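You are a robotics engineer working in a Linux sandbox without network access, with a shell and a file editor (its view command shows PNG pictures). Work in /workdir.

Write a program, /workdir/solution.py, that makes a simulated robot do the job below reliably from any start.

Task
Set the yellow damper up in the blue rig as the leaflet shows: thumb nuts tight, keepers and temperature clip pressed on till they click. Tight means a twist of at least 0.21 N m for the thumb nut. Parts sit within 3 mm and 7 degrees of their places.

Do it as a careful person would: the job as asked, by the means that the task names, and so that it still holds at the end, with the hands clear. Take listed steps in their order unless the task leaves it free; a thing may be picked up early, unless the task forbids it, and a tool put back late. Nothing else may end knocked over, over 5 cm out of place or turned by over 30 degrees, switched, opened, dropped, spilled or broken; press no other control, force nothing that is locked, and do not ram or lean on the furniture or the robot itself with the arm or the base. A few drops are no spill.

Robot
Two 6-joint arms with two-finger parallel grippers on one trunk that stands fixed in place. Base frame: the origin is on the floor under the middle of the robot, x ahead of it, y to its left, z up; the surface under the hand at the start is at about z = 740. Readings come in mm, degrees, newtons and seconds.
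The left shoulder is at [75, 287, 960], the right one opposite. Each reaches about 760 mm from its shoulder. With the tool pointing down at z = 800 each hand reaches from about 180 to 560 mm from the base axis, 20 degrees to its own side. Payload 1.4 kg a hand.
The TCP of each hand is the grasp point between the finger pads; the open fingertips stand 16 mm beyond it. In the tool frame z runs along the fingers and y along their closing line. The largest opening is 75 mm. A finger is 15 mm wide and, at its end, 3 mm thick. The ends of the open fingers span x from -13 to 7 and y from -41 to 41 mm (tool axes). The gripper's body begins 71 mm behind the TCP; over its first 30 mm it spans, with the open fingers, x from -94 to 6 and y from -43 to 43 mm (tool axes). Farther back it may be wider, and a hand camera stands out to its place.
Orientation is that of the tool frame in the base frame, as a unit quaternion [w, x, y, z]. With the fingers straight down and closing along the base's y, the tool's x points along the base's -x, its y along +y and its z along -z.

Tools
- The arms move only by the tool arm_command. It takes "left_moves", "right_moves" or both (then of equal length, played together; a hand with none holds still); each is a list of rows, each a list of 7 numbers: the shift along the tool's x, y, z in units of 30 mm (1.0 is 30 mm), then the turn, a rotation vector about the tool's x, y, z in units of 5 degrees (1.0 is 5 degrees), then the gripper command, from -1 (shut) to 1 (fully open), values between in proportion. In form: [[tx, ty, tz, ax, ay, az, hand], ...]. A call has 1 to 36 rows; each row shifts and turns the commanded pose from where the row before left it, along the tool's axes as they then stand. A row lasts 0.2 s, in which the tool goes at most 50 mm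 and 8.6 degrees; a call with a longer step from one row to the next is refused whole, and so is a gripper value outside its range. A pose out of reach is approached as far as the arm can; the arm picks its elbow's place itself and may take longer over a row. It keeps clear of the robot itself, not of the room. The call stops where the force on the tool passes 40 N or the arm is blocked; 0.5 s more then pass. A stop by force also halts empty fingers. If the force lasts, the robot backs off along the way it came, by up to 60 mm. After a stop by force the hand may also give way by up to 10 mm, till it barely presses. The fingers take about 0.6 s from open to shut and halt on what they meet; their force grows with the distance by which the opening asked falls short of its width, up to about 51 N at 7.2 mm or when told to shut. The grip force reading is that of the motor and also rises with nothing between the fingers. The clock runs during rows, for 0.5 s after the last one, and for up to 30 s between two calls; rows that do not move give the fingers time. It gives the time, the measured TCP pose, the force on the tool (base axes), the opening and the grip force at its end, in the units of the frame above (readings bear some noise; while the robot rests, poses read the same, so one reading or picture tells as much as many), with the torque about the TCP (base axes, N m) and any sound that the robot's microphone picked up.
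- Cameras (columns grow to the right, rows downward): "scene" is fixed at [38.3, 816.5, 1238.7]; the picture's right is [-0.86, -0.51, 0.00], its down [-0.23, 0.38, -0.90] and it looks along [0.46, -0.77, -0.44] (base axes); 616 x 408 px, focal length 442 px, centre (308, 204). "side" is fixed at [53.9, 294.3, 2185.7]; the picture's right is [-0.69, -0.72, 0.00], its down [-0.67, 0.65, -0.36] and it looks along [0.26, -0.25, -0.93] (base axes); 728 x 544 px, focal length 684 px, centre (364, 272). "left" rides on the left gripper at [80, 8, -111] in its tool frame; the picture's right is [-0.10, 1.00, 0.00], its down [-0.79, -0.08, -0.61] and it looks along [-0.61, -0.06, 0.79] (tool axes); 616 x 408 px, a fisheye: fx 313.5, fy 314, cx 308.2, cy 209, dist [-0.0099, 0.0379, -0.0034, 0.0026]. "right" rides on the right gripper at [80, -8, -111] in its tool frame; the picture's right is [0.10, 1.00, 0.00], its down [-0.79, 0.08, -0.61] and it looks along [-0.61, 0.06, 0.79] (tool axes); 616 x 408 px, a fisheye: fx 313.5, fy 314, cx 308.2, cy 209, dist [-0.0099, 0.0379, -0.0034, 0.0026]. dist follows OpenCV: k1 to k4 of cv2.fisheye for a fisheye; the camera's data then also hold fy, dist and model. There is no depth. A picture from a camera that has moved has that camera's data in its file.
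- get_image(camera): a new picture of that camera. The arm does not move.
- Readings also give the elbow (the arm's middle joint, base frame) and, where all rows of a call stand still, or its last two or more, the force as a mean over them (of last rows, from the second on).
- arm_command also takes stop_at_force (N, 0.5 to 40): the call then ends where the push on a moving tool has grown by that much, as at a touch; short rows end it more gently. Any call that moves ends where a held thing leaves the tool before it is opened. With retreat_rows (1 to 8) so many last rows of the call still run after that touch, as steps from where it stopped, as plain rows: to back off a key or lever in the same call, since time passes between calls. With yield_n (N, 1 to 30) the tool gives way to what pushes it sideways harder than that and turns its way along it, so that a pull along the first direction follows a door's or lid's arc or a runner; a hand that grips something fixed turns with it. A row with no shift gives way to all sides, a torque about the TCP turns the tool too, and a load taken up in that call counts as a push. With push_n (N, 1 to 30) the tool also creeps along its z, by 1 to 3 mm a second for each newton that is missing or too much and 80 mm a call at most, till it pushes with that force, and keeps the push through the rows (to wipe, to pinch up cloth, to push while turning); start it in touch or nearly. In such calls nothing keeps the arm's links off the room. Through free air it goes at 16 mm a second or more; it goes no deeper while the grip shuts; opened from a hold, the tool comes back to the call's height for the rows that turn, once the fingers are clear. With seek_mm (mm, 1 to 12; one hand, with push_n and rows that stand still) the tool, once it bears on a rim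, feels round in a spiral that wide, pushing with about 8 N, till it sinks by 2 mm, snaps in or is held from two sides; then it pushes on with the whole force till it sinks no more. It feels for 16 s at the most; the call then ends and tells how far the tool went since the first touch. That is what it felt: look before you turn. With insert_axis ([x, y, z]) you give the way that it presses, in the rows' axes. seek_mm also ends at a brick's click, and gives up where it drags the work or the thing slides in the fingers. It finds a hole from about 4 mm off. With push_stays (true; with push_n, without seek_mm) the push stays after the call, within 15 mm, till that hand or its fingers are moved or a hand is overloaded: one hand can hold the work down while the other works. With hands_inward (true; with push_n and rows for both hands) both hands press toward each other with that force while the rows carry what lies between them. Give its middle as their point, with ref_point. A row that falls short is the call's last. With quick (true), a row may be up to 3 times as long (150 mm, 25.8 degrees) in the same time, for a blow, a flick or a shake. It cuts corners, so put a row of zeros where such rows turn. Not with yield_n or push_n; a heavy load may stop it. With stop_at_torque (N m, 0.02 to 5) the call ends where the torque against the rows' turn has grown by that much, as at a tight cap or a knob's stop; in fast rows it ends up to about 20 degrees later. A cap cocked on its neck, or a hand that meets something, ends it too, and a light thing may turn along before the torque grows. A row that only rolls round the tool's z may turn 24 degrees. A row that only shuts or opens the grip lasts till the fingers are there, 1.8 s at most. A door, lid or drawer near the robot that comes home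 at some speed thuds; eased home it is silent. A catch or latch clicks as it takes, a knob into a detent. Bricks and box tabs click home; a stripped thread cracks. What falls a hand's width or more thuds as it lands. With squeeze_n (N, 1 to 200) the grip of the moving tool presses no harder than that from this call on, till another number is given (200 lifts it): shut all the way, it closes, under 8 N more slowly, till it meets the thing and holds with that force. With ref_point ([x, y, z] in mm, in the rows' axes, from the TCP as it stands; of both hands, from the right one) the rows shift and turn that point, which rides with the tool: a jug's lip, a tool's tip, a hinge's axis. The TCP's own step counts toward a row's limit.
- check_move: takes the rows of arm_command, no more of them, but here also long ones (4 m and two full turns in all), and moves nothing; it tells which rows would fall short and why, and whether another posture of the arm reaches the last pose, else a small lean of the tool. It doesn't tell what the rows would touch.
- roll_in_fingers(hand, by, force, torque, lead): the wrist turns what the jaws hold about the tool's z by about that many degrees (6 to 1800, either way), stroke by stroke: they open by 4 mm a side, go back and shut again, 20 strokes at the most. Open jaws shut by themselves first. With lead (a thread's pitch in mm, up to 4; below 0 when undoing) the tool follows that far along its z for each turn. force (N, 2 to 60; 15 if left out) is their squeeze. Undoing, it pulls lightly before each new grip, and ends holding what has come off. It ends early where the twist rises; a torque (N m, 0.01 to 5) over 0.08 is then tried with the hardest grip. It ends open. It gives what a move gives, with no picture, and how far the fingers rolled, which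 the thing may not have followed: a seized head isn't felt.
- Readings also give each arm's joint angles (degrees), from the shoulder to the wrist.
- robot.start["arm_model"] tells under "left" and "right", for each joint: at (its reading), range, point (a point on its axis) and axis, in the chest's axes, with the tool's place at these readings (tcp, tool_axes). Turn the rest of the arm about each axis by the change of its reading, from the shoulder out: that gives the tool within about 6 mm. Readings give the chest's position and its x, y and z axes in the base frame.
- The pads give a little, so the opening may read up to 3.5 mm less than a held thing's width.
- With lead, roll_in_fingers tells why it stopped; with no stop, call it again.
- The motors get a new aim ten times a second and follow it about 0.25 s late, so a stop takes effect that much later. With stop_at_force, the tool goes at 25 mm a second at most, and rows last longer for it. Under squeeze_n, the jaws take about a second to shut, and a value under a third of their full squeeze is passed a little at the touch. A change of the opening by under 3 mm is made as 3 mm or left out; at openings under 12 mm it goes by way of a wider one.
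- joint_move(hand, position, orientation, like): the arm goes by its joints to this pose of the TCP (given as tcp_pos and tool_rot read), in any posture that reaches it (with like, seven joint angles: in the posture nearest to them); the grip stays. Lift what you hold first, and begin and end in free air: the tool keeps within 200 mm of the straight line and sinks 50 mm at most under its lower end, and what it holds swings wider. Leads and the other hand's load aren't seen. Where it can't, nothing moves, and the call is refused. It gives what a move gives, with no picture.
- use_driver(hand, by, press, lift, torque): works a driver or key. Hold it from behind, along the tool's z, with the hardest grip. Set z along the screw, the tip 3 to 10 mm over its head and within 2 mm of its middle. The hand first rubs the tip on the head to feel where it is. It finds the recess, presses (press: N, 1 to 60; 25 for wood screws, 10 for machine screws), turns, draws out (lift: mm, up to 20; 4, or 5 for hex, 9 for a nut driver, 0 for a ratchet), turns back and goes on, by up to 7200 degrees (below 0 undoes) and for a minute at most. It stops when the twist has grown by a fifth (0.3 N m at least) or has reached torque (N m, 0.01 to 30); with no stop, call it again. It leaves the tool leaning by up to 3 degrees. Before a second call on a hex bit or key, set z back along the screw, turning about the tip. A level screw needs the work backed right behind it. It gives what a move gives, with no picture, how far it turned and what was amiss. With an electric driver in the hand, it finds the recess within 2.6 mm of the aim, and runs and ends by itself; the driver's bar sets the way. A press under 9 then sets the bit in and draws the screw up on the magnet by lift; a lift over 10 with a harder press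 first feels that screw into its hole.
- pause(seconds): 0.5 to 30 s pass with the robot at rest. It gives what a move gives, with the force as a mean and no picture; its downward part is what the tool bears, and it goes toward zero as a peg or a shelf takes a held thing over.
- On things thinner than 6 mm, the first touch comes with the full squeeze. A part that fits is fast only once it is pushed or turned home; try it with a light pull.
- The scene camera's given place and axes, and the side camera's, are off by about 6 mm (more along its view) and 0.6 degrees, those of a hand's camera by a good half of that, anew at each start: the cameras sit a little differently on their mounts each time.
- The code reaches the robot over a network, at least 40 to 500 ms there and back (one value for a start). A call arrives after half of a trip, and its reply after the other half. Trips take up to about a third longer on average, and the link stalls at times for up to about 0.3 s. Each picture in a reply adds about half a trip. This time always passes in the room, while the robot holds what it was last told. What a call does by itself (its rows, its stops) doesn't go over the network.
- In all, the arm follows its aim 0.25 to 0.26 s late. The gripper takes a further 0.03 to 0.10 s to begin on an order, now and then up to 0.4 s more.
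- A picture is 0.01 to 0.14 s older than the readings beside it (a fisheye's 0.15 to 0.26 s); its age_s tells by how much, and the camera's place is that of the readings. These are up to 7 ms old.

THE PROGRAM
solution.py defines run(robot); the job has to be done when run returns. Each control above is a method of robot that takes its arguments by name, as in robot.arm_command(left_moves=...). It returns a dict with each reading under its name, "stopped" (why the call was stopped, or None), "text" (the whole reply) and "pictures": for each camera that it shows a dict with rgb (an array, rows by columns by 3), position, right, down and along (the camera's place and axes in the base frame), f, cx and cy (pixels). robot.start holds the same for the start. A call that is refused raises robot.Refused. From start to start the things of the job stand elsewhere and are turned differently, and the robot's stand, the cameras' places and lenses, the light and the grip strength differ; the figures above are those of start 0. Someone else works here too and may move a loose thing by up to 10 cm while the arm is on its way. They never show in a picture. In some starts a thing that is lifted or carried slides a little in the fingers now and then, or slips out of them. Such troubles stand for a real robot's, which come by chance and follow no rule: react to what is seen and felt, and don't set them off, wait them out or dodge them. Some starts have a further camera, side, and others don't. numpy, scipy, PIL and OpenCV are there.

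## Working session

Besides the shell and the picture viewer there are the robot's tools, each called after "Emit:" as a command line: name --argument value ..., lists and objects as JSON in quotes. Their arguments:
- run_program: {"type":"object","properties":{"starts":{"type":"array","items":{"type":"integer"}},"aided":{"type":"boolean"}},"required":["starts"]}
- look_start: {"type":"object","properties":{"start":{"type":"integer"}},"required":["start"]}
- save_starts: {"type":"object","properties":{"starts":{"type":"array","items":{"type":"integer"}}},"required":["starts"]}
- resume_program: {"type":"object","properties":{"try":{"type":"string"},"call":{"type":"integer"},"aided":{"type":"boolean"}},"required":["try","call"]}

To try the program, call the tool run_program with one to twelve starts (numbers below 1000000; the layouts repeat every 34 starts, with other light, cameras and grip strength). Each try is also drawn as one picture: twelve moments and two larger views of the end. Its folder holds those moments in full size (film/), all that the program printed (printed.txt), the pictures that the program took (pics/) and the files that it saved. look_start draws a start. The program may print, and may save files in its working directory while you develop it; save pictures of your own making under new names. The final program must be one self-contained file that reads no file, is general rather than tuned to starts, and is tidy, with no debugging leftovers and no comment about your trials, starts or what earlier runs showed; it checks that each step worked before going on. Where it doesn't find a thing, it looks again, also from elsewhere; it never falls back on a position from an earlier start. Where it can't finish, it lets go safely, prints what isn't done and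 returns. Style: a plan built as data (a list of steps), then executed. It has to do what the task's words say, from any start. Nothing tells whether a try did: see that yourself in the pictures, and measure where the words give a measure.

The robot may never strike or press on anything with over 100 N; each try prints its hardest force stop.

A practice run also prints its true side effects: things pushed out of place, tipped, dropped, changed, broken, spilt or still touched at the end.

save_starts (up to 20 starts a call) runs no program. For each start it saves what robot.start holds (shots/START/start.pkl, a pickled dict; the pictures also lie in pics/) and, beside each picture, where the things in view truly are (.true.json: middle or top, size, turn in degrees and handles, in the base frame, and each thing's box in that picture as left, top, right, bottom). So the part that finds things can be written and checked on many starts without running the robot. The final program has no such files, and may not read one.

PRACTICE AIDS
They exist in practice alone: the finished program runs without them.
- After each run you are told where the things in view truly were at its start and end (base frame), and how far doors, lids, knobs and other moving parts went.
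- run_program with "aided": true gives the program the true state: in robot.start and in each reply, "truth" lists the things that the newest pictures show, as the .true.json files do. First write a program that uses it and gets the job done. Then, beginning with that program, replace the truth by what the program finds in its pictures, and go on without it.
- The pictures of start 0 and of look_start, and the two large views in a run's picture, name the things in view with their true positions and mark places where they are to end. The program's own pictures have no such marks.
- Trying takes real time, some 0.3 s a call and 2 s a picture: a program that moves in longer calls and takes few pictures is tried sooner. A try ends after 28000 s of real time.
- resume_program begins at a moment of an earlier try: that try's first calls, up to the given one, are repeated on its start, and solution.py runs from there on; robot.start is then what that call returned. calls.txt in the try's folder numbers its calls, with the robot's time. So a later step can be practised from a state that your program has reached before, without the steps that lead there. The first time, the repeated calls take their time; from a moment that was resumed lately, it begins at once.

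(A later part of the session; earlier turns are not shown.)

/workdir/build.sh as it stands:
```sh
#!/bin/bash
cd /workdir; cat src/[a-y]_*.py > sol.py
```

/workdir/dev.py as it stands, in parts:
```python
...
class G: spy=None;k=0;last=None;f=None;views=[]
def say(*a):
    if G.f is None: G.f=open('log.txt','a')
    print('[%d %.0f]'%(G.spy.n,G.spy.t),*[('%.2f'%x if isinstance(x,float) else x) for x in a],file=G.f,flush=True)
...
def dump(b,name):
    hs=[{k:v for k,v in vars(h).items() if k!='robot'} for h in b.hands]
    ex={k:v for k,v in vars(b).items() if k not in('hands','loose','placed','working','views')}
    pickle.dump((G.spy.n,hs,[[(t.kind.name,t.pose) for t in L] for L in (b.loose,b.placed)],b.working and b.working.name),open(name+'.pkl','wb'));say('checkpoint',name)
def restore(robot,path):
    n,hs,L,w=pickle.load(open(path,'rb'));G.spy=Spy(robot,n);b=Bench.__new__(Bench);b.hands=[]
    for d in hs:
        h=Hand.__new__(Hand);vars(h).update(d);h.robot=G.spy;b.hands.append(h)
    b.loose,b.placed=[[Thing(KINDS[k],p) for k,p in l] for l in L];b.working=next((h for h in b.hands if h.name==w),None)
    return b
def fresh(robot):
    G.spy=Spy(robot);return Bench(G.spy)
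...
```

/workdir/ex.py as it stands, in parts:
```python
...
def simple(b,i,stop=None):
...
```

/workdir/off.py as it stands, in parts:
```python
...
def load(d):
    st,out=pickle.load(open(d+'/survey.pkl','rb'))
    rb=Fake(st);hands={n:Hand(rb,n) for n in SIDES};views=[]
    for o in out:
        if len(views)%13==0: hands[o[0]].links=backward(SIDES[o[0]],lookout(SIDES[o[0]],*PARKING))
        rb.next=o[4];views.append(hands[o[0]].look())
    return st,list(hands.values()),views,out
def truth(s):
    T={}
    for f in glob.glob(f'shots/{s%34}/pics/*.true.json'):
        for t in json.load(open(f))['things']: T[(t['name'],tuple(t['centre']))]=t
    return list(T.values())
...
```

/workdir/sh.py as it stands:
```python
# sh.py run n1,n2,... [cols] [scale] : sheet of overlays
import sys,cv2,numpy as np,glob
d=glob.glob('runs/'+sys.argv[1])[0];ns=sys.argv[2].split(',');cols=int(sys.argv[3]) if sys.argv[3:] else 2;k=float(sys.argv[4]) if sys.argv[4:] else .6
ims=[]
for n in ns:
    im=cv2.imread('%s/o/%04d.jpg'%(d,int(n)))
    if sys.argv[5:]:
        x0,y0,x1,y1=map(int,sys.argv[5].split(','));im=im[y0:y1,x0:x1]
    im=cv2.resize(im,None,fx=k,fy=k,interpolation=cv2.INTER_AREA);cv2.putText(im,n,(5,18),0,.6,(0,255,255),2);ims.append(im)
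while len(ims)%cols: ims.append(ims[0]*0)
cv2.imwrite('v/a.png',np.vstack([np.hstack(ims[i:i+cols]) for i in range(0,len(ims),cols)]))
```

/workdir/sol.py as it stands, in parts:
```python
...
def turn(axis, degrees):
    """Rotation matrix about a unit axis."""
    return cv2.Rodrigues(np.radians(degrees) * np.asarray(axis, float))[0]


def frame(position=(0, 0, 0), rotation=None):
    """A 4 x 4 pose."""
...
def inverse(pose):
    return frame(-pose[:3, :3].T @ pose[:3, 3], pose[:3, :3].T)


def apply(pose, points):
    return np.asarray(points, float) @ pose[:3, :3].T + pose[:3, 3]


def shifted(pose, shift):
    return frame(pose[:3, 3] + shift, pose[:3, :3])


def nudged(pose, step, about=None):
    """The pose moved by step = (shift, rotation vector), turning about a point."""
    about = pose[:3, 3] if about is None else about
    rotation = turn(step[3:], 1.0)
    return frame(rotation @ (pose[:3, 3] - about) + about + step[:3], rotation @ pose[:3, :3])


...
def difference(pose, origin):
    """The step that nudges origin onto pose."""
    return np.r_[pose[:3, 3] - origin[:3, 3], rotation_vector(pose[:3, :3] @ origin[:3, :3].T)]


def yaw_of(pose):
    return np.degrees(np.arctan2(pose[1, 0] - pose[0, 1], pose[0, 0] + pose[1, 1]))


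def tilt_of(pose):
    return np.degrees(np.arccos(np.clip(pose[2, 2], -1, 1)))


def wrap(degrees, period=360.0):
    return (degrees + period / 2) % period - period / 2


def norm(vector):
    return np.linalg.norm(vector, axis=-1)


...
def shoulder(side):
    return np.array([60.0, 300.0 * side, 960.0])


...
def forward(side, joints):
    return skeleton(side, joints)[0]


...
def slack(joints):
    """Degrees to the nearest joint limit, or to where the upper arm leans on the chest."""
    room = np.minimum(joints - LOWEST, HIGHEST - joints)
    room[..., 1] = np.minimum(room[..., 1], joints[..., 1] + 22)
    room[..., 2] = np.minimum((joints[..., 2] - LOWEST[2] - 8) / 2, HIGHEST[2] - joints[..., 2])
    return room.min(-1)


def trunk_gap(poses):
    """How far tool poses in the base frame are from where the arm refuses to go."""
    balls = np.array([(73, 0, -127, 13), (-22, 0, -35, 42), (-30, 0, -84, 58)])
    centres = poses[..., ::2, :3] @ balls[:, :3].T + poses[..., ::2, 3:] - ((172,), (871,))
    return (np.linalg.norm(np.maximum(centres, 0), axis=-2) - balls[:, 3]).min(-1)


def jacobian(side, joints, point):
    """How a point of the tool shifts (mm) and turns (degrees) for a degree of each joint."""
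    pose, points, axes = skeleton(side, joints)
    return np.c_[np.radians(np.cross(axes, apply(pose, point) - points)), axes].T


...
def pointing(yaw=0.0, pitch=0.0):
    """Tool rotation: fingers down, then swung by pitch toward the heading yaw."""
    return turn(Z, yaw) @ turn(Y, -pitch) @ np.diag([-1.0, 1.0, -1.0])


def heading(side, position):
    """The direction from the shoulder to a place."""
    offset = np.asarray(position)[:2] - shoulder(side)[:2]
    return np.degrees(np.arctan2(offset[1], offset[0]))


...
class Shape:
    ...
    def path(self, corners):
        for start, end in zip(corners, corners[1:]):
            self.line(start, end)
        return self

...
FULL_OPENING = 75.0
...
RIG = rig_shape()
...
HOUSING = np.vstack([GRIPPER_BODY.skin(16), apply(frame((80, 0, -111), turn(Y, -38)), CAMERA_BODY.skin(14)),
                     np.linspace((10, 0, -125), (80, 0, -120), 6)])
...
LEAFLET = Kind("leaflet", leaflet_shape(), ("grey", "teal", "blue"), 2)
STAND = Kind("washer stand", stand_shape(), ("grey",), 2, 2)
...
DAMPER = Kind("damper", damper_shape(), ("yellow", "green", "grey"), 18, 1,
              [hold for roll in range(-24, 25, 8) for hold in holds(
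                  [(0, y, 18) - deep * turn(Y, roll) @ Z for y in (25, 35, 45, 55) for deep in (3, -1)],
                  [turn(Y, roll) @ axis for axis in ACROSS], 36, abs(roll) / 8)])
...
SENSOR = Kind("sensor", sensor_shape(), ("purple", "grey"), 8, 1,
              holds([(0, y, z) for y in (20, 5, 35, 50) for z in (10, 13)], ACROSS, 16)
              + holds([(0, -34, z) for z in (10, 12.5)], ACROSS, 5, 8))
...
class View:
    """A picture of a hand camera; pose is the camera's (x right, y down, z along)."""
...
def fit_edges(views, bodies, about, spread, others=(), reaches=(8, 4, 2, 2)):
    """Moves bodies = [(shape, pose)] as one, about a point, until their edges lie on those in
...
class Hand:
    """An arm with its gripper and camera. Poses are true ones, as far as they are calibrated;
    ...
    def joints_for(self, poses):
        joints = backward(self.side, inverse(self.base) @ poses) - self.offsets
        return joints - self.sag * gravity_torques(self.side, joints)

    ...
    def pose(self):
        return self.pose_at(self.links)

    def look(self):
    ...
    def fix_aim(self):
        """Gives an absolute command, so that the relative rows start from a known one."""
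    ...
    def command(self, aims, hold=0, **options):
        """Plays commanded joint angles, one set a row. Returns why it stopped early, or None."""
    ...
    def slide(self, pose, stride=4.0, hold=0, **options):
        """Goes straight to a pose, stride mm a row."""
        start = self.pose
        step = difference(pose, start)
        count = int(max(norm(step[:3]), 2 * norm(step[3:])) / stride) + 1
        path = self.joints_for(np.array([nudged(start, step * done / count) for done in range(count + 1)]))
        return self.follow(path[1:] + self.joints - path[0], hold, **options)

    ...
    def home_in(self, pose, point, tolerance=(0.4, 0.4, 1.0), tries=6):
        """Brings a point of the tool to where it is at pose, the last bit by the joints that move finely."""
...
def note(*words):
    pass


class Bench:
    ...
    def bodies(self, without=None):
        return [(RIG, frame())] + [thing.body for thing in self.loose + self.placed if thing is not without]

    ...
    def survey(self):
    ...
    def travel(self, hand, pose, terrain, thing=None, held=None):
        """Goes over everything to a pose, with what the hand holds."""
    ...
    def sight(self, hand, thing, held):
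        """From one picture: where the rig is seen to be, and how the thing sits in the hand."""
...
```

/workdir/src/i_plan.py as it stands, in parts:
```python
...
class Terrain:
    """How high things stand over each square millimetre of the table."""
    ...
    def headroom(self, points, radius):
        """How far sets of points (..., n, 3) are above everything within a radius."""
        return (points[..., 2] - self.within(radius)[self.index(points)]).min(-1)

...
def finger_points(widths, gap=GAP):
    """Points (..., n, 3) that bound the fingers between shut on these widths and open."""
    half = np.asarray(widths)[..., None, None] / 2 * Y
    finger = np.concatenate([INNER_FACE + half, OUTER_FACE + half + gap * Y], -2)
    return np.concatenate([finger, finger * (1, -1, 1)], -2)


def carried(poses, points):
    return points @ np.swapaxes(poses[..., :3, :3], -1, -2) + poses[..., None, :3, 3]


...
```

```bash
cd /workdir && grep  "off\|seek" runs/015_start0/log.txt | cut -c1-170; grep seek runs/015_start0/calls.log | sed 's/.*} //' | cut -c1-300
```

```text
[141 256] off (0, 0) [-0.04  0.33  3.75]
[142 274]   seek None 18.20 [ 4.27 -1.38 -0.61 -1.77 -4.83 -0.14] [-6.1  2.1  9.7]
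[152 284] off (2, 0) [ 2.63 -0.22  3.58]
[153 307]   seek None 22.30 [ 30.78 -17.12 -54.43  -1.9   -5.28  -0.42] [2.8 0.5 5. ]
[160 317] off (-2, 0) [-2.48  0.21  4.67]
[161 328]   seek None 10.50 [ 16.57  -5.36 -43.75  -1.96  -5.33  -0.25] [ 1.4 -1.8  1.2]
[167 336] off (0, 2) [-0.4   1.85  3.04]
[168 349]   seek None 12.70 [ 25.67  -7.92 -52.67  -2.08  -4.41  -0.08] [-1.2 -0.1  4.2]
[178 362] off (0, -2) [-1.15 -0.7   3.84]
[179 372]   seek None 10.40 [ 16.05  -6.63 -43.2   -0.81  -4.78   0.07] [2.2 0.3 0.4]
[186 381] off (3.5, 0) [3.84 0.43 5.02]
[187 394]   seek None 12.70 [ 28.3   -6.94 -53.35  -1.27  -4.73  -0.12] [-0.2 -0.8  3.5]
[192 402] off (-3.5, 0) [-3.78  0.    4.95]
[193 421]   seek None 19.20 [-0.62  1.67 -6.44 -1.16 -4.62  0.15] [-1.   0.4  7.8]
[200 428] off (0, 3.5) [-0.31  3.99  5.66]
[201 447]   seek None 18.70 [-0.47  2.65 -7.23 -1.98 -5.35  1.22] [ 2.6  0.2 10. ]
[211 457] off (0, -3.5) [ 1.07 -3.63  6.04]
[212 481]   seek None 24.00 [ 13.75  -5.76 -49.9   -2.28  -8.72   0.88] [ 1.9 -1.8  1.3]
[222 494] off (5, 0) [5.62 0.94 3.23]
[223 506]   seek None 12.70 [ 30.03  -7.35 -54.43  -1.78  -4.43   0.64] [ 0.2 -0.2  4.9]
[228 515] off (-5, 0) [-5.29  0.26  5.06]
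[229 534]   seek None 19.30 [  3.77  -0.73  -2.87  -1.71 -10.59  -0.04] [-1.1  1.8  6.2]
the left tool went since the first touch: [0.7, -1.7, -0.9]
the left tool went since the first touch: [9.0, -4.9, -4.7]
the left tool went since the first touch: [12.5, -4.0, -43.4]

the left tool went since the first touch: [9.4, -4.7, -42.9]

the left tool went since the first touch: [-2.9, 1.1, -4.2]
the left tool went since the first touch: [-3.3, 0.6, -3.9]
the left tool went since the first touch: [-4.2, 0.5, 0.3]

the left tool went since the first touch: [-1.5, 3.8, -0.4]
```

```bash
cd /workdir && cat >> ex.py <<'E'
REC=[]
_tr=Hand.take_readings
_cmd=Hand.command
def cmd(s,aims,hold=0,**o):
    r=_cmd(s,aims,hold,**o)
    if not r and 'push_n' not in o:
        with open('rec.pkl','ab') as f: pickle.dump((G.spy.n,s.side,s.aim,s.joints,s.force,s.torque,s.drag),f)
    return r
Hand.command=cmd
E
cat > solution.py <<'E'
import sys; sys.path.insert(0,'/workdir')
from ex import *
def run(robot):
    b=restore(robot,'/workdir/runs/014_start0/c2.pkl')
    h,th,held,tool,T=simple(b,2,'above');lift=49
    v=h.look();lc=b.placed[0];f=fit_edges([v],[(RIG,frame())],lc.pose[:3,3],(2,2,2,.3,.3,.3),[lc.body,(th.kind.shape,h.pose@held)]);p=nudged(lc.pose,f.step);say(f.step)
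    f=fit_edges([v],[(lc.kind.shape,p)],p[:3,3],(2,2,0,0,0,2),[(th.kind.shape,h.pose@held)]);note('lc',v,[(lc.kind.shape,nudged(p,f.step))],f)
    for off in [(x,0) for x in (0,-1,1,-2,2,-3,3,-4,4,-5)]+[(-1,y) for y in (-1,1,-2,2,-3,3,4)]:
        tl=shifted(tool,(*off,lift+3));h.fix_aim();h.slide(tl);h.home_in(tl,held[:3,3],(.4,.4,2.5))
        a=difference(h.pose@held,tool@held)[:3]-(0,0,lift)
        h.slide(shifted(h.pose,(-10-a[2])*Z),2,2)
        say('off',off,a,difference(h.pose@held,tool@held)[:3]-(0,0,lift),h.force)
        h.slide(shifted(h.pose,(tool[2,3]+lift+8-h.pose[2,3])*Z),4)
    r,held=b.sight(h,th,held)
E
```

```text
(no output)
```

Emit:
resume_program --try "014_start0" --call 110

```text
start 0: the program ran to its end; ended at 402 s after 144 calls; force stops 0; side effects: w rig spacer0 is still touched; picture: runs/016_start0/film.png
truly, at the start (base frame, mm): load cell middle [594.0, 312.0, 775.0], turned -65.0 degrees; crosshead block middle [373.0, -368.0, 775.0], turned 142.0 degrees; test damper middle [298.0, -68.0, 758.0], turned -89.0 degrees; eye spacer middle [378.0, 448.0, 746.0], turned 140.0 degrees; eye bush middle [646.0, 138.0, 753.0], turned 30.0 degrees; eye washer middle [413.0, 335.0, 760.0], turned -57.0 degrees; load weight middle [560.0, -331.0, 747.0], turned 106.0 degrees; eye spacer middle [398.0, -213.0, 746.0], turned -94.0 degrees; eye bush middle [413.0, -89.0, 753.0], turned -24.0 degrees; eye washer middle [446.0, 285.0, 760.0], turned -57.0 degrees; load weight middle [468.0, -519.0, 747.0], turned 161.0 degrees; stroke sensor middle [350.0, -67.0, 748.0], turned -88.0 degrees; load saddle middle [723.0, -280.0, 762.0], turned 171.0 degrees; thumb nut middle [474.0, 434.0, 748.0], turned 126.0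 degrees; sensor keeper middle [339.0, 119.0, 747.0], turned -66.0 degrees; thumb nut middle [629.0, -270.0, 748.0], turned 53.0 degrees
truly, at the end (base frame, mm): load cell middle [514.0, 156.0, 795.0], turned -92.0 degrees; crosshead block middle [515.0, -138.0, 795.0], turned -90.0 degrees; test damper middle [298.0, -68.0, 758.0], turned -89.0 degrees; eye spacer middle [518.0, 126.0, 839.0], turned 82.0 degrees; eye bush middle [646.0, 138.0, 753.0], turned 30.0 degrees; eye washer middle [413.0, 335.0, 760.0], turned -57.0 degrees; load weight middle [560.0, -331.0, 747.0], turned 106.0 degrees; eye spacer middle [398.0, -213.0, 746.0], turned -94.0 degrees; eye bush middle [413.0, -89.0, 753.0], turned -24.0 degrees; eye washer middle [446.0, 285.0, 760.0], turned -57.0 degrees; load weight middle [468.0, -519.0, 747.0], turned 161.0 degrees; stroke sensor middle [350.0, -67.0, 748.0], turned -88.0 degrees; load saddle middle [723.0, -280.0, 762.0], turned 171.0 degrees; thumb nut middle [474.0, 434.0, 748.0], turned 126.0 degrees; sensor keeper middle [339.0, 119.0, 747.0], turned -66.0 degrees; thumb nut middle [629.0, -270.0, 748.0], turned 53.0 degrees
```

```bash
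cd /workdir && grep  "off\|step\|\] \[" runs/016_start0/log.txt | cut -c1-170; cat > kp.py <<'E'
from off import *
R=[]
for fn in sys.argv[1:]:
    f=open(fn,'rb')
    try:
        while 1: R.append(pickle.load(f))
    except EOFError: pass
A=[];B=[]
for n,side,aim,q,F,T,drag in R:
    J=jacobian(side,q,np.zeros(3));tau=np.degrees(J[:3]).T@F/1000+J[3:].T@T
    A.append(aim-q);B.append(-tau)
A=np.array(A);B=np.array(B)
for j in range(6):
    k,c=np.polyfit(A[:,j],B[:,j],1);print(j+1,'Nm/deg %.3f  Nm/rad %.1f  c %.2f res %.3f'%(k,k*57.3,c,np.std(B[:,j]-k*A[:,j]-c)),'range',A[:,j].min().round(1),A[:,j].max().round(1))
E
python kp.py runs/016_start0/rec.pkl
```

```text
[114 225] pick look step [ 0.57  1.32  0.   -0.    0.   -0.  ] sup 0.63 n 155
[125 240] rig step [ 0.32 -0.22 -0.34  0.01 -0.    0.12] sup 0.65 n 1562
[125 240] held step [-0.9  -0.26  1.52 -0.22 -0.44 -0.  ] sup 0.70 n 102
[129 244] rig step [ 0.05  0.51 -0.49  0.19  0.01  0.18] sup 0.64 n 1526
[129 244] held step [-0.52  0.08  0.39 -0.02  0.11  0.  ] sup 0.68 n 102
[137 251] [ 0.63  1.45 -0.49  0.05  0.15  0.  ]
[137 251] lc step [-0.41 -0.98 -0.   -0.    0.    0.64] sup 0.43 n 348
[144 260] off (0, 0) [-0.24 -0.26  5.03] [ -2.25   0.71 -10.69] [0.6 0.6 1.6]
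[153 272] off (-1, 0) [0.91 1.21 3.84] [1.81 1.   2.49] [ 0.2 -0.7  7.9]
[159 279] off (1, 0) [ 0.84 -0.25  2.71] [ 0.56 -0.41  1.19] [ 0.4  1.2 10.6]
[162 283] off (-2, 0) [-1.75  0.05  1.28] [ -4.35   1.17 -15.41] [0.2 0.2 0.9]
[171 295] off (2, 0) [-0.35 -0.38  3.  ] [-0.78 -0.36  1.14] [ 2.   0.4 10.4]
[180 306] off (-3, 0) [-4.27  1.4   1.75] [ -4.34   1.63 -14.58] [ 0.  -0.1  0.9]
[184 312] off (3, 0) [ 3.24 -0.04  2.52] [ 5.35 -0.95  0.96] [ 0.1  0.6 10.6]
[188 318] off (-4, 0) [-4.05  0.1   0.81] [ -4.34   0.6  -11.36] [1.4 1.  1.5]
[197 329] off (4, 0) [ 4.42 -0.15  2.5 ] [ 4.46 -0.2   1.6 ] [ 0.9  0.  11.2]
[201 335] off (-5, 0) [-4.95  0.11  0.93] [ -4.66   0.42 -12.54] [1.1 0.9 1.2]
[207 344] off (-1, -1) [-0.97 -1.39  5.38] [ -3.3    0.71 -10.99] [0.3 0.  0.8]
[211 350] off (-1, 1) [-1.33  1.16  4.09] [-1.74  2.13 -6.52] [-1.  0.  1.]
[220 361] off (-1, -2) [-0.43 -2.31  2.75] [-0.54 -2.78  1.  ] [ 0.8  1.4 10.6]
[229 371] off (-1, 2) [-2.01  1.98 -0.19] [-1.59  1.59 -9.05] [ 1.2 -0.1  1.4]
[238 383] off (-1, -3) [-2.98 -3.13  3.96] [-1.33 -4.18  2.33] [0.5 0.7 9.7]
[247 393] off (-1, 3) [-1.4   3.19  0.21] [ -2.69   3.31 -12.98] [ 1.3 -0.6  1.4]
[252 401] off (-1, 4) [-1.34  4.18  2.9 ] [0.68 3.25 1.48] [0.7 0.2 9.8]
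[254 402] rig step [ 0.82  0.02  0.43 -0.1  -0.07  0.05] sup 0.59 n 1487
[254 402] held step [-0.06 -0.02  0.11  0.1   0.7   0.01] sup 0.69 n 100
1 Nm/deg 0.632  Nm/rad 36.2  c 0.05 res 0.265 range -0.9 0.5
2 Nm/deg 0.365  Nm/rad 20.9  c 0.14 res 1.198 range -2.2 2.5
3 Nm/deg 1.179  Nm/rad 67.5  c -0.02 res 0.554 range -1.4 2.4
4 Nm/deg 0.044  Nm/rad 2.5  c 0.04 res 0.710 range -2.9 2.5
5 Nm/deg 0.096  Nm/rad 5.5  c -0.01 res 0.122 range -1.3 1.5
6 Nm/deg 0.063  Nm/rad 3.6  c 0.02 res 0.038 range -1.1 1.0
```

```bash
cd /workdir && python - <<'E'
from off import *
S={}
for s in range(34):
    for t in truth(s): S.setdefault(t['name'],[]).append((tuple(t['size']),tuple(t['foot_top_z'])))
for k,v in S.items(): print(k,set(v))
print(truth(0)[0])
E
cat ba.py; cat p3.py | head -60
```

```text
load cell {((98.0, 36.0, 71.0), (740.0, 811.0))}
crosshead block {((59.0, 56.0, 71.0), (740.0, 811.0))}
test damper {((284.0, 36.0, 36.0), (740.0, 776.0))}
eye spacer {((30.0, 30.0, 12.0), (740.0, 752.0))}
eye bush {((29.0, 29.0, 27.0), (740.0, 767.0))}
eye washer {((32.0, 32.0, 3.0), (759.0, 762.0))}
load weight {((50.0, 50.0, 14.0), (740.0, 754.0))}
stroke sensor {((216.0, 16.0, 16.0), (740.0, 756.0))}
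load saddle {((26.0, 92.0, 45.0), (740.0, 785.0))}
thumb nut {((30.0, 30.0, 16.0), (740.0, 756.0))}
sensor keeper {((16.0, 16.0, 15.0), (740.0, 755.0))}
{'name': 'load cell', 'centre': [594.0, 312.0, 775.0], 'size': [98.0, 36.0, 71.0], 'yaw': -65.0, 'tilt': 0, 'foot_top_z': [740.0, 811.0], 'box': [456, 232, 475, 253]}
from sol import *
def edges_world(S,pose,v):
    P,T=S.edges(apply(inverse(pose),v.pose[:3,3]));return apply(pose,P),T@pose[:3,:3].T
def bundle(views,build,G,pose,free,cam_spread,reaches,gs=3.0,cons=None,others=(),verbose=True):
    """refines G (dict) and each view's pose"""
    G=dict(G);G0=dict(G)
    for reach in reaches:
        S=build(G);Sd=[]
        for k in free:
            for e in (1e-3,-1e-3):
                s=build({**G,k:G[k]+e})
                if len(s.points)==len(S.points) and [len(o[0]) for o in s.outlines]==[len(o[0]) for o in S.outlines]: break
            Sd.append((s,e))
        H=np.eye(len(free))/gs**2;b=-np.array([G[k]-G0[k] for k in free])/gs**2;store=[];sup=[]
        for v in views:
            P,T=edges_world(S,pose,v);eye=v.pose[:3,3];back=inverse(pose)
            keep=v.sees(P);keep&=~S.hides(apply(back,eye),apply(back,P))
            if keep.sum()<10: store.append(None);continue
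            g,con=v.edge_profiles(P[keep],T[keep],reach)
            off,st=nearest_edges(con,np.zeros(keep.sum()),max(reach/2,.8))
            w=st/(1+(off/max(reach/2,.8))**2)**2
            cols=[]
            for s,e in Sd:
                Pd=edges_world(s,pose,v)[0]
                cols.append((((Pd-P)[keep]/e)*g).sum(1) if len(Pd)==len(P) else np.zeros(keep.sum()))
            A=np.array(cols).T
            c=P[keep].mean(0)
            B=np.c_[g,np.radians(np.cross(P[keep]-c,g))]
            Hb=(B.T*w)@B+np.diag(1/np.array(cam_spread,float)**2);Hab=(A.T*w)@B;bb=(B.T*w)@off
            H+=(A.T*w)@A-Hab@np.linalg.solve(Hb,Hab.T);b+=(A.T*w)@off-Hab@np.linalg.solve(Hb,bb)
            store.append((Hb,Hab,bb,c));sup.append(np.mean(st/(1+off**4)))
        for co,val in cons or []:
            a=np.array([co.get(k,0) for k in free],float);H+=1e4*np.outer(a,a);b+=1e4*a*(val-sum(c*G[k] for k,c in co.items()))
        dx=np.linalg.solve(H,b)
        for k,d in zip(free,dx): G[k]+=d
        for v,s in zip(views,store):
            if s: v.pose=inverse(nudged(frame(),np.linalg.solve(s[0],s[2]-s[1].T@dx),s[3]))@v.pose
    sd=np.sqrt(np.diag(np.linalg.inv(H)))
    if verbose: print('support',np.mean(sup).round(3),' '.join('%s=%.2f(%.2f)'%(k,G[k],s) for k,s in zip(free,sd)))
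    return G
from off import *
from ba import bundle
from p1 import bush,keeper,damper,sensor
def stand(g):
    s=Shape(1.5).box((-g['w'],g['w']),(-g['l'],g['l']),(0,g['h']),'top')
    for y in (-g['a'],g['a']): s.cylinder((0,y),g['r'],(g['z']-2.4,g['z']),'top').circle((0,y,g['z']),5.5)
    return s
def clip(g):
    d=(-g['d'],g['d']);s=Shape(1.2).box((-g['w'],g['w']),d,(g['z1'],g['z2']),'top foot sides')
    for xs in ((-g['o'],-g['i']),(g['i'],g['o'])): s.box(xs,d,(0,g['z1']),'foot sides')
    return s.box((-g['b'],g['b']),(-g['e'],g['e']),(g['z2'],g['z3']),'top sides')
F=pickle.load(open('v/found.pkl','rb'))
M={'stand':(stand,dict(w=22,l=52,h=3,a=30,r=15.8,z=21.7)),'clip':(clip,dict(d=8,w=22,z1=30,z2=34,o=22,i=18.5,b=12,e=8,z3=50)),
'bush':(bush,dict(r=14.4,h=26.6,h0=18,ri=4.8,rb=10)),'keeper':(keeper,dict(r=8,h0=11,rt=6.5,h=15)),
'damper':(damper,dict(e=125,r=17,ri=11.5,z0=8,z1=28,za=18,R=18,y0=-15,y1=105,rr=6,g0=54,g1=75)),
'sensor':(sensor,dict(e=100,r=8,ri=3.5,z0=4,z1=12,w=8,h=16,y0=-21,y1=85,rr=2.5,lw=4,l0=0,l1=60))}
data={k:[] for k in M}
for d in sorted(glob.glob('runs/008*')):
    s=int(d.split('start')[1]);hands,views=loadcal(d);T=true_poses(s,origin_of(s,0,0))
    a,b=[p[:3,3] for k,p in T if k=='washer'];print(norm(a-b))
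    P=[('stand',flat(*(a+b)[:2]/2,0,np.degrees(np.arctan2(*(a-b)[1::-1]))+90))]+[('clip',p) for k,p in F[s] if 'clip' in k]+[(k,p) for k,p in T if k in M]
    for k,p in P:
        S=M[k][0](M[k][1]);vs=best_views(views,apply(p,S.points[::5]),4)
        f=fit_edges(vs,[(S,p)],p[:3,3],(3,3,0,0,0,1),reaches=(5,3,2));p=nudged(p,f.step)
        for v in vs:
            w=copy.copy(v);w.pose=inverse(p)@v.pose;data[k].append(w)
ims=[]
for k,(b,G) in M.items():
    print(k,end=': ');V=data[k]
    for it in range(4):
        G=bundle(V,b,G,frame(),list(G),[.4,.4,.01,.02,.02,.1] if k!='clip' else [.4,.01,.4,.02,.2,.02],(8,5,3,2) if it==0 and k in('stand','clip') else (3,2),gs=3,verbose=it==3)
    for v in sorted(V,key=lambda v:norm(v.pose[:3,3]))[:2]:
        S=b(G);u=v.project(S.edges(v.pose[:3,3])[0]);c=(u.min(0)+u.max(0))/2;w=np.ptp(u,axis=0).max()*1.2+8;z=380/w
        im=cv2.warpAffine(v.rgb[...,::-1].copy(),np.array([[z,0,190-c[0]*z],[0,z,190-c[1]*z]]),(380,380),flags=cv2.INTER_CUBIC)
        for q in v.project(v.visible_edges([(S,frame())])[0]): cv2.circle(im,tuple(((q-c)*z+190).round().astype(int)),1,(255,0,255),-1)
        ims.append(im)
grid(ims,4)
```

```bash
cd /workdir && grep "after" runs/014_start0/log.txt | sed 's/.* n [0-9]* //' | cut -c1-200; python sh.py 014_start0 124,140,185,204,219,253 2 .62
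```

```text
[([515.0, 156.0, 795.0], -90.0, 0, [760.0, 831.0])]
[([515.0, -138.0, 795.0], -90.0, 0, [760.0, 831.0])]
[([516.0, 124.0, 786.0], 81.0, 0, [780.0, 792.0]), ([398.0, -213.0, 746.0], -94.0, 0, [740.0, 752.0])]
[([516.0, 124.0, 786.0], 81.0, 0, [780.0, 792.0]), ([516.0, -125.0, 786.0], -94.0, 0, [780.0, 792.0])]
[([518.0, -5.0, 802.0], -90.0, 0, [784.0, 820.0])]
[([530.0, 115.0, 825.0], 0.0, 0, [812.0, 839.0]), ([413.0, -89.0, 753.0], -24.0, 0, [740.0, 767.0])]
[([530.0, 115.0, 825.0], 0.0, 0, [812.0, 839.0]), ([516.0, -125.0, 825.0], -39.0, 2, [811.0, 840.0])]
[([672.0, 269.0, 741.0], -179.0, 180, [740.0, 743.0]), ([446.0, 285.0, 760.0], -56.0, 0, [759.0, 762.0])]
[([672.0, 269.0, 741.0], -179.0, 180, [740.0, 743.0]), ([587.0, -183.0, 748.0], -105.0, 27, [738.0, 759.0])]
```

View /workdir/v/a.png

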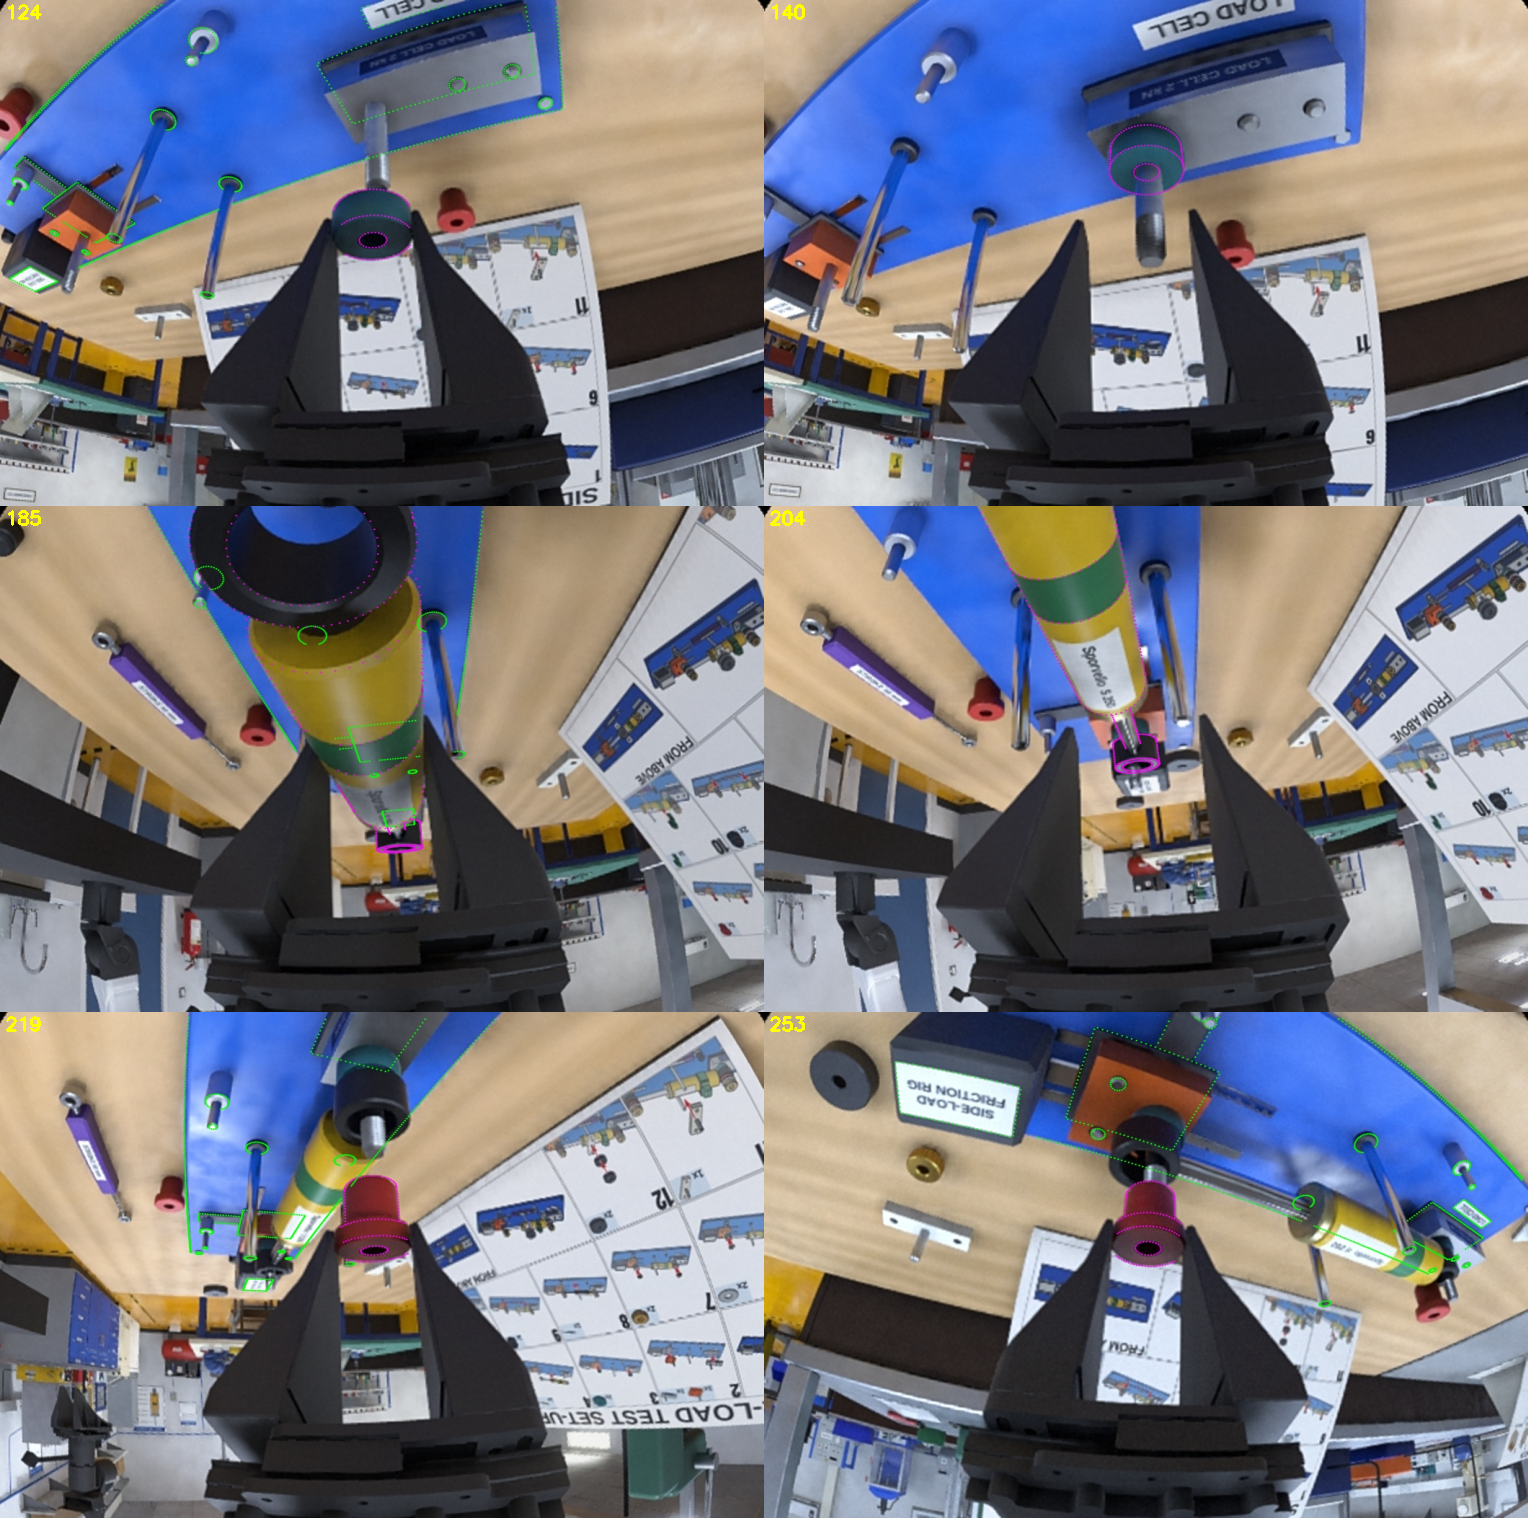

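```bash
cd /workdir && cat > vw.py <<'E'
from off import *
KINDS={k.name:k for k in vars(sol).values() if isinstance(k,Kind)}
TRUE={'load cell':'load cell','crosshead':'crosshead block','damper':'test damper','spacer':'eye spacer','bush':'eye bush','washer':'eye washer','weight':'load weight','sensor':'stroke sensor','saddle':'load saddle','thumb nut':'thumb nut','keeper':'sensor keeper'}
MID={'load cell':(0,33,35.5),'crosshead':(0,-12.2,35.5),'damper':(0,0,18),'spacer':(0,0,6),'bush':(0,0,13.5),'washer':(0,0,1.5),'weight':(0,0,7),'sensor':(0,0,8),'saddle':(0,0,22.5),'thumb nut':(0,0,8),'keeper':(0,0,7.5)}
class H: pass
def records(d):
    f=open(glob.glob('runs/'+d)[0]+'/views.pkl','rb');R=[]
    try:
        while 1: R.append(pickle.load(f))
    except EOFError: pass
    return R
def view(r):
    v=View.__new__(View);v.rgb=cv2.imdecode(r['png'],1);v.free=cv2.imdecode(r['free'],0)
    for k in('pose','focal','centre','lens'): setattr(v,k,r[k])
    v.hand=H();v.hand.wood=r['wood'];v.labels=None;v.links=None;v.tool=r['tool'];v.n=r['n'];return v
def err(name,p,T,o):
    c=apply(p,MID[name])+(*o,740);ts=[t for t in T if t['name']==TRUE[name]]
    if not ts: return None
    t=min(ts,key=lambda t:norm(c-t['centre']));return np.r_[c-t['centre'],wrap(yaw_of(p)-t['yaw']-90,360/KINDS[name].symmetry)*(KINDS[name].symmetry<5),tilt_of(p),t['tilt']]
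if __name__=='__main__':
    o=eval(sys.argv[2]);rig=frame()
    for r in records(sys.argv[1]):
        name,p=r['bodies'][0]
        if r['tag']=='rig': rig=p;continue
        if r['tag']=='held': p=inverse(rig)@p
        if name in MID and r['truth']: print(r['n'],r['tag'],name,err(name,p,r['truth'],o),'sup %.2f'%r['support'],'eye',(r['pose'][:3,3]-p[:3,3]).round())
E
python vw.py 014_start0 "(515,-22)"
```

```text
60 pick look load cell [-1.52  2.01  0.5   0.28  0.    0.  ] sup 0.35 eye [-126.   21.  126.]
70 held load cell [ 1.91  1.6  -4.29 -0.57  1.11  1.  ] sup 0.59 eye [-106.   76.  101.]
75 held load cell [ 2.2   0.37 -4.2  -0.01  0.38  2.  ] sup 0.61 eye [-105.   74.  105.]
87 after load cell [-0.62  1.49 -1.26 -0.39  0.92  0.  ] sup 0.56 eye [-97.  73. 135.]
90 pick look crosshead [ 0.71  0.08  0.5  -0.07  0.    0.  ] sup 0.52 eye [-107.   67.  140.]
96 held crosshead [-0.53 -0.29 -0.72  0.21  0.76  1.  ] sup 0.72 eye [  13. -124.  110.]
98 held crosshead [-0.07  0.69 -1.2  -0.41  0.38  0.  ] sup 0.75 eye [  13. -127.  110.]
110 after crosshead [ 1.05  0.3   0.51 -0.12  0.12  0.  ] sup 0.81 eye [  15. -125.  142.]
114 pick look spacer [ 0.51  1.86  0.   -0.    0.    0.  ] sup 0.60 eye [-95. -79. 115.]
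124 held spacer [-0.6   1.72  0.76 -0.    0.88  0.  ] sup 0.65 eye [-108.   42.   85.]
128 held spacer [-1.17  1.09  2.19 -0.    0.19  1.  ] sup 0.66 eye [-107.   40.   87.]
140 after spacer [-0.2   0.21 -0.1  -0.    0.28  0.  ] sup 0.43 eye [-104.   38.  113.]
143 pick look spacer [ 0.56 -0.27 -0.    0.    0.    0.  ] sup 0.70 eye [-117.  -43.  118.]
156 held spacer [-1.72 -1.17  1.11  0.    0.6   1.  ] sup 0.67 eye [-114.  -40.   92.]
163 held spacer [-2.14 -0.4   2.06  0.    0.7   1.  ] sup 0.68 eye [-116.  -41.   89.]
170 after spacer [ 0.15 -0.82 -1.22  0.    0.53  0.  ] sup 0.52 eye [-112.  -40.  117.]
174 pick look damper [ 0.67 -0.47  0.   -0.06  0.    0.  ] sup 0.60 eye [  8. 160. 102.]
185 held damper [ 0.13  2.43  1.09 -0.46  1.99  2.  ] sup 0.56 eye [ 12. 155.  80.]
192 held damper [ 0.23  2.14  0.8  -0.19  0.12  0.  ] sup 0.58 eye [ 15. 157.  77.]
204 after damper [-0.09  3.81  3.23  0.    0.41  0.  ] sup 0.75 eye [ 22. 149. 119.]
206 pick look bush [-1.25  3.42  0.5   0.    0.    0.  ] sup 0.60 eye [-109.   74.  109.]
219 held bush [-1.56  2.91  1.22  0.    0.53  0.  ] sup 0.55 eye [-54. 122.  71.]
223 held bush [-0.99  2.92  2.21 -0.    0.34  0.  ] sup 0.57 eye [-55. 122.  71.]
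234 after bush [-15.59   8.69 -20.45  -0.     0.15   0.  ] sup 0.39 eye [-56. 124.  90.]
237 pick look bush [ 0.17 -0.07  0.5  -0.    0.    0.  ] sup 0.60 eye [-102.  -68.  134.]
245 held bush [-0.77 -0.4   0.2  -0.    0.35  1.  ] sup 0.61 eye [-116.  -40.  108.]
253 held bush [-0.79 -1.16  0.13 -0.    2.05  1.  ] sup 0.56 eye [-114.  -40.  109.]
265 after bush [ -0.79  -0.92 -19.83  -0.     0.04   2.  ] sup 0.23 eye [-116.  -39.  132.]
268 pick look washer [ 1.92 -0.1   0.5   0.    0.    0.  ] sup 0.48 eye [-80.   9. 151.]
276 held washer [-0.58  0.25  0.13 -0.    1.79  1.  ] sup 0.68 eye [ 51.  63. 119.]
284 held washer [-0.09  0.09 -0.05 -0.    1.01  2.  ] sup 0.77 eye [ 52.  67. 117.]
296 after washer [  68.07 -159.29   61.39   -0.      0.07    0.  ] sup 0.26 eye [ 65.  60. 114.]
299 pick look washer [-0.5   0.38  0.5  -0.    0.    0.  ] sup 0.49 eye [-132.  -62.   75.]
306 held washer [-1.19  0.64  0.59 -0.    0.61  1.  ] sup 0.64 eye [-85. 104.  50.]
314 held washer [-0.91  0.76  0.03  0.    0.54  1.  ] sup 0.66 eye [-85. 104.  51.]
325 after washer [-70.03  57.38  72.41  -0.     0.53  27.  ] sup 0.52 eye [-84. 103.  72.]
```

```bash
cd /workdir
cat >> src/i_plan.py <<'E'
def viewpoints(hand, point, terrain, distance=170.0):
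    """Tool poses from which the hand's camera has a point in the clear part of its picture."""
    sight = hand.mount[:3, :3] @ turn(X, 17) @ Z
    tools = np.array([frame(point, pointing(heading(hand.side, apply(inverse(hand.base), point)) + yaw, pitch))
                      for yaw in range(-105, 106, 15) for pitch in range(-30, 51, 10)])
    tools = tools @ frame(-hand.mount[:3, 3] - distance * sight)
    joints = hand.joints_for(tools)
    clear = terrain.headroom(carried(tools, np.vstack([finger_points(FULL_OPENING, 0), HOUSING])), 22) > 12
    eyes = apply(tools @ hand.mount, np.zeros(3)) if False else (tools @ hand.mount)[:, :3, 3]
    lines = point + np.linspace(0.25, 1, 40)[:, None] * (eyes[:, None] - point)
    return tools[clear & (terrain.headroom(lines, 3) > 0) & (slack(joints) > 5) & (trunk_gap(forward(hand.side, joints)) > 12)]


E
sed -i 's/apply(tools @ hand.mount, np.zeros(3)) if False else //' src/i_plan.py; ./build.sh
cat > solution.py <<'E'
import sys; sys.path.insert(0,'/workdir')
from ex import *
def run(robot):
    b=fresh(robot);b.survey();dump(b,'c0');te=Terrain(b.bodies());rng=np.random.default_rng(0);seen=set()
    jobs=[]
    def rad(h,p): return norm((apply(inverse(h.base),p)-shoulder(h.side))[:2])
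    for k in dict.fromkeys(t.kind for t in b.loose):
        if k in (LEAFLET,STAND): continue
        th=min([t for t in b.loose if t.kind is k],key=lambda t:min(rad(h,t.pose[:3,3]) for h in b.hands))
        c=apply(th.pose,k.shape.points.mean(0))
        for p in ([c] if k not in(DAMPER,SENSOR) else [apply(th.pose,(0,y,15)) for y in (-80,80)]):
            jobs.append((min(b.hands,key=lambda h:rad(h,p)),p,th,6 if k not in(DAMPER,SENSOR) else 4))
    for p in [(0,180,20),(-30,60,40),(-20,-110,20)]:
        p=np.array(p,float);jobs.append((min(b.hands,key=lambda h:rad(h,p)),p,None,5))
    jobs.sort(key=lambda j:(j[0].name,j[1][1]))
    for h,p,th,n in jobs:
        tools=np.vstack([viewpoints(h,p,te,d) for d in (150,175)])
        if len(tools)<n: continue
        e=(tools@h.mount)[:,:3,3];ch=[rng.integers(len(e))]
        while len(ch)<n: ch.append(np.argmax(np.min([norm(e-e[i]) for i in ch],0)))
        ch.sort(key=lambda i:h.joints_for(tools[i])[5])
        for i in ch:
            b.travel(h,tools[i],te);h.command([h.aim],1);v=h.look()
            body=th.body if th else (RIG,frame())
            f=fit_edges([v],[body],body[1][:3,3],(2,2,0,0,0,1));note('data' if th else 'rigdata',v,[(body[0],nudged(body[1],f.step))],f)
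E
```

```text
(no output)
```

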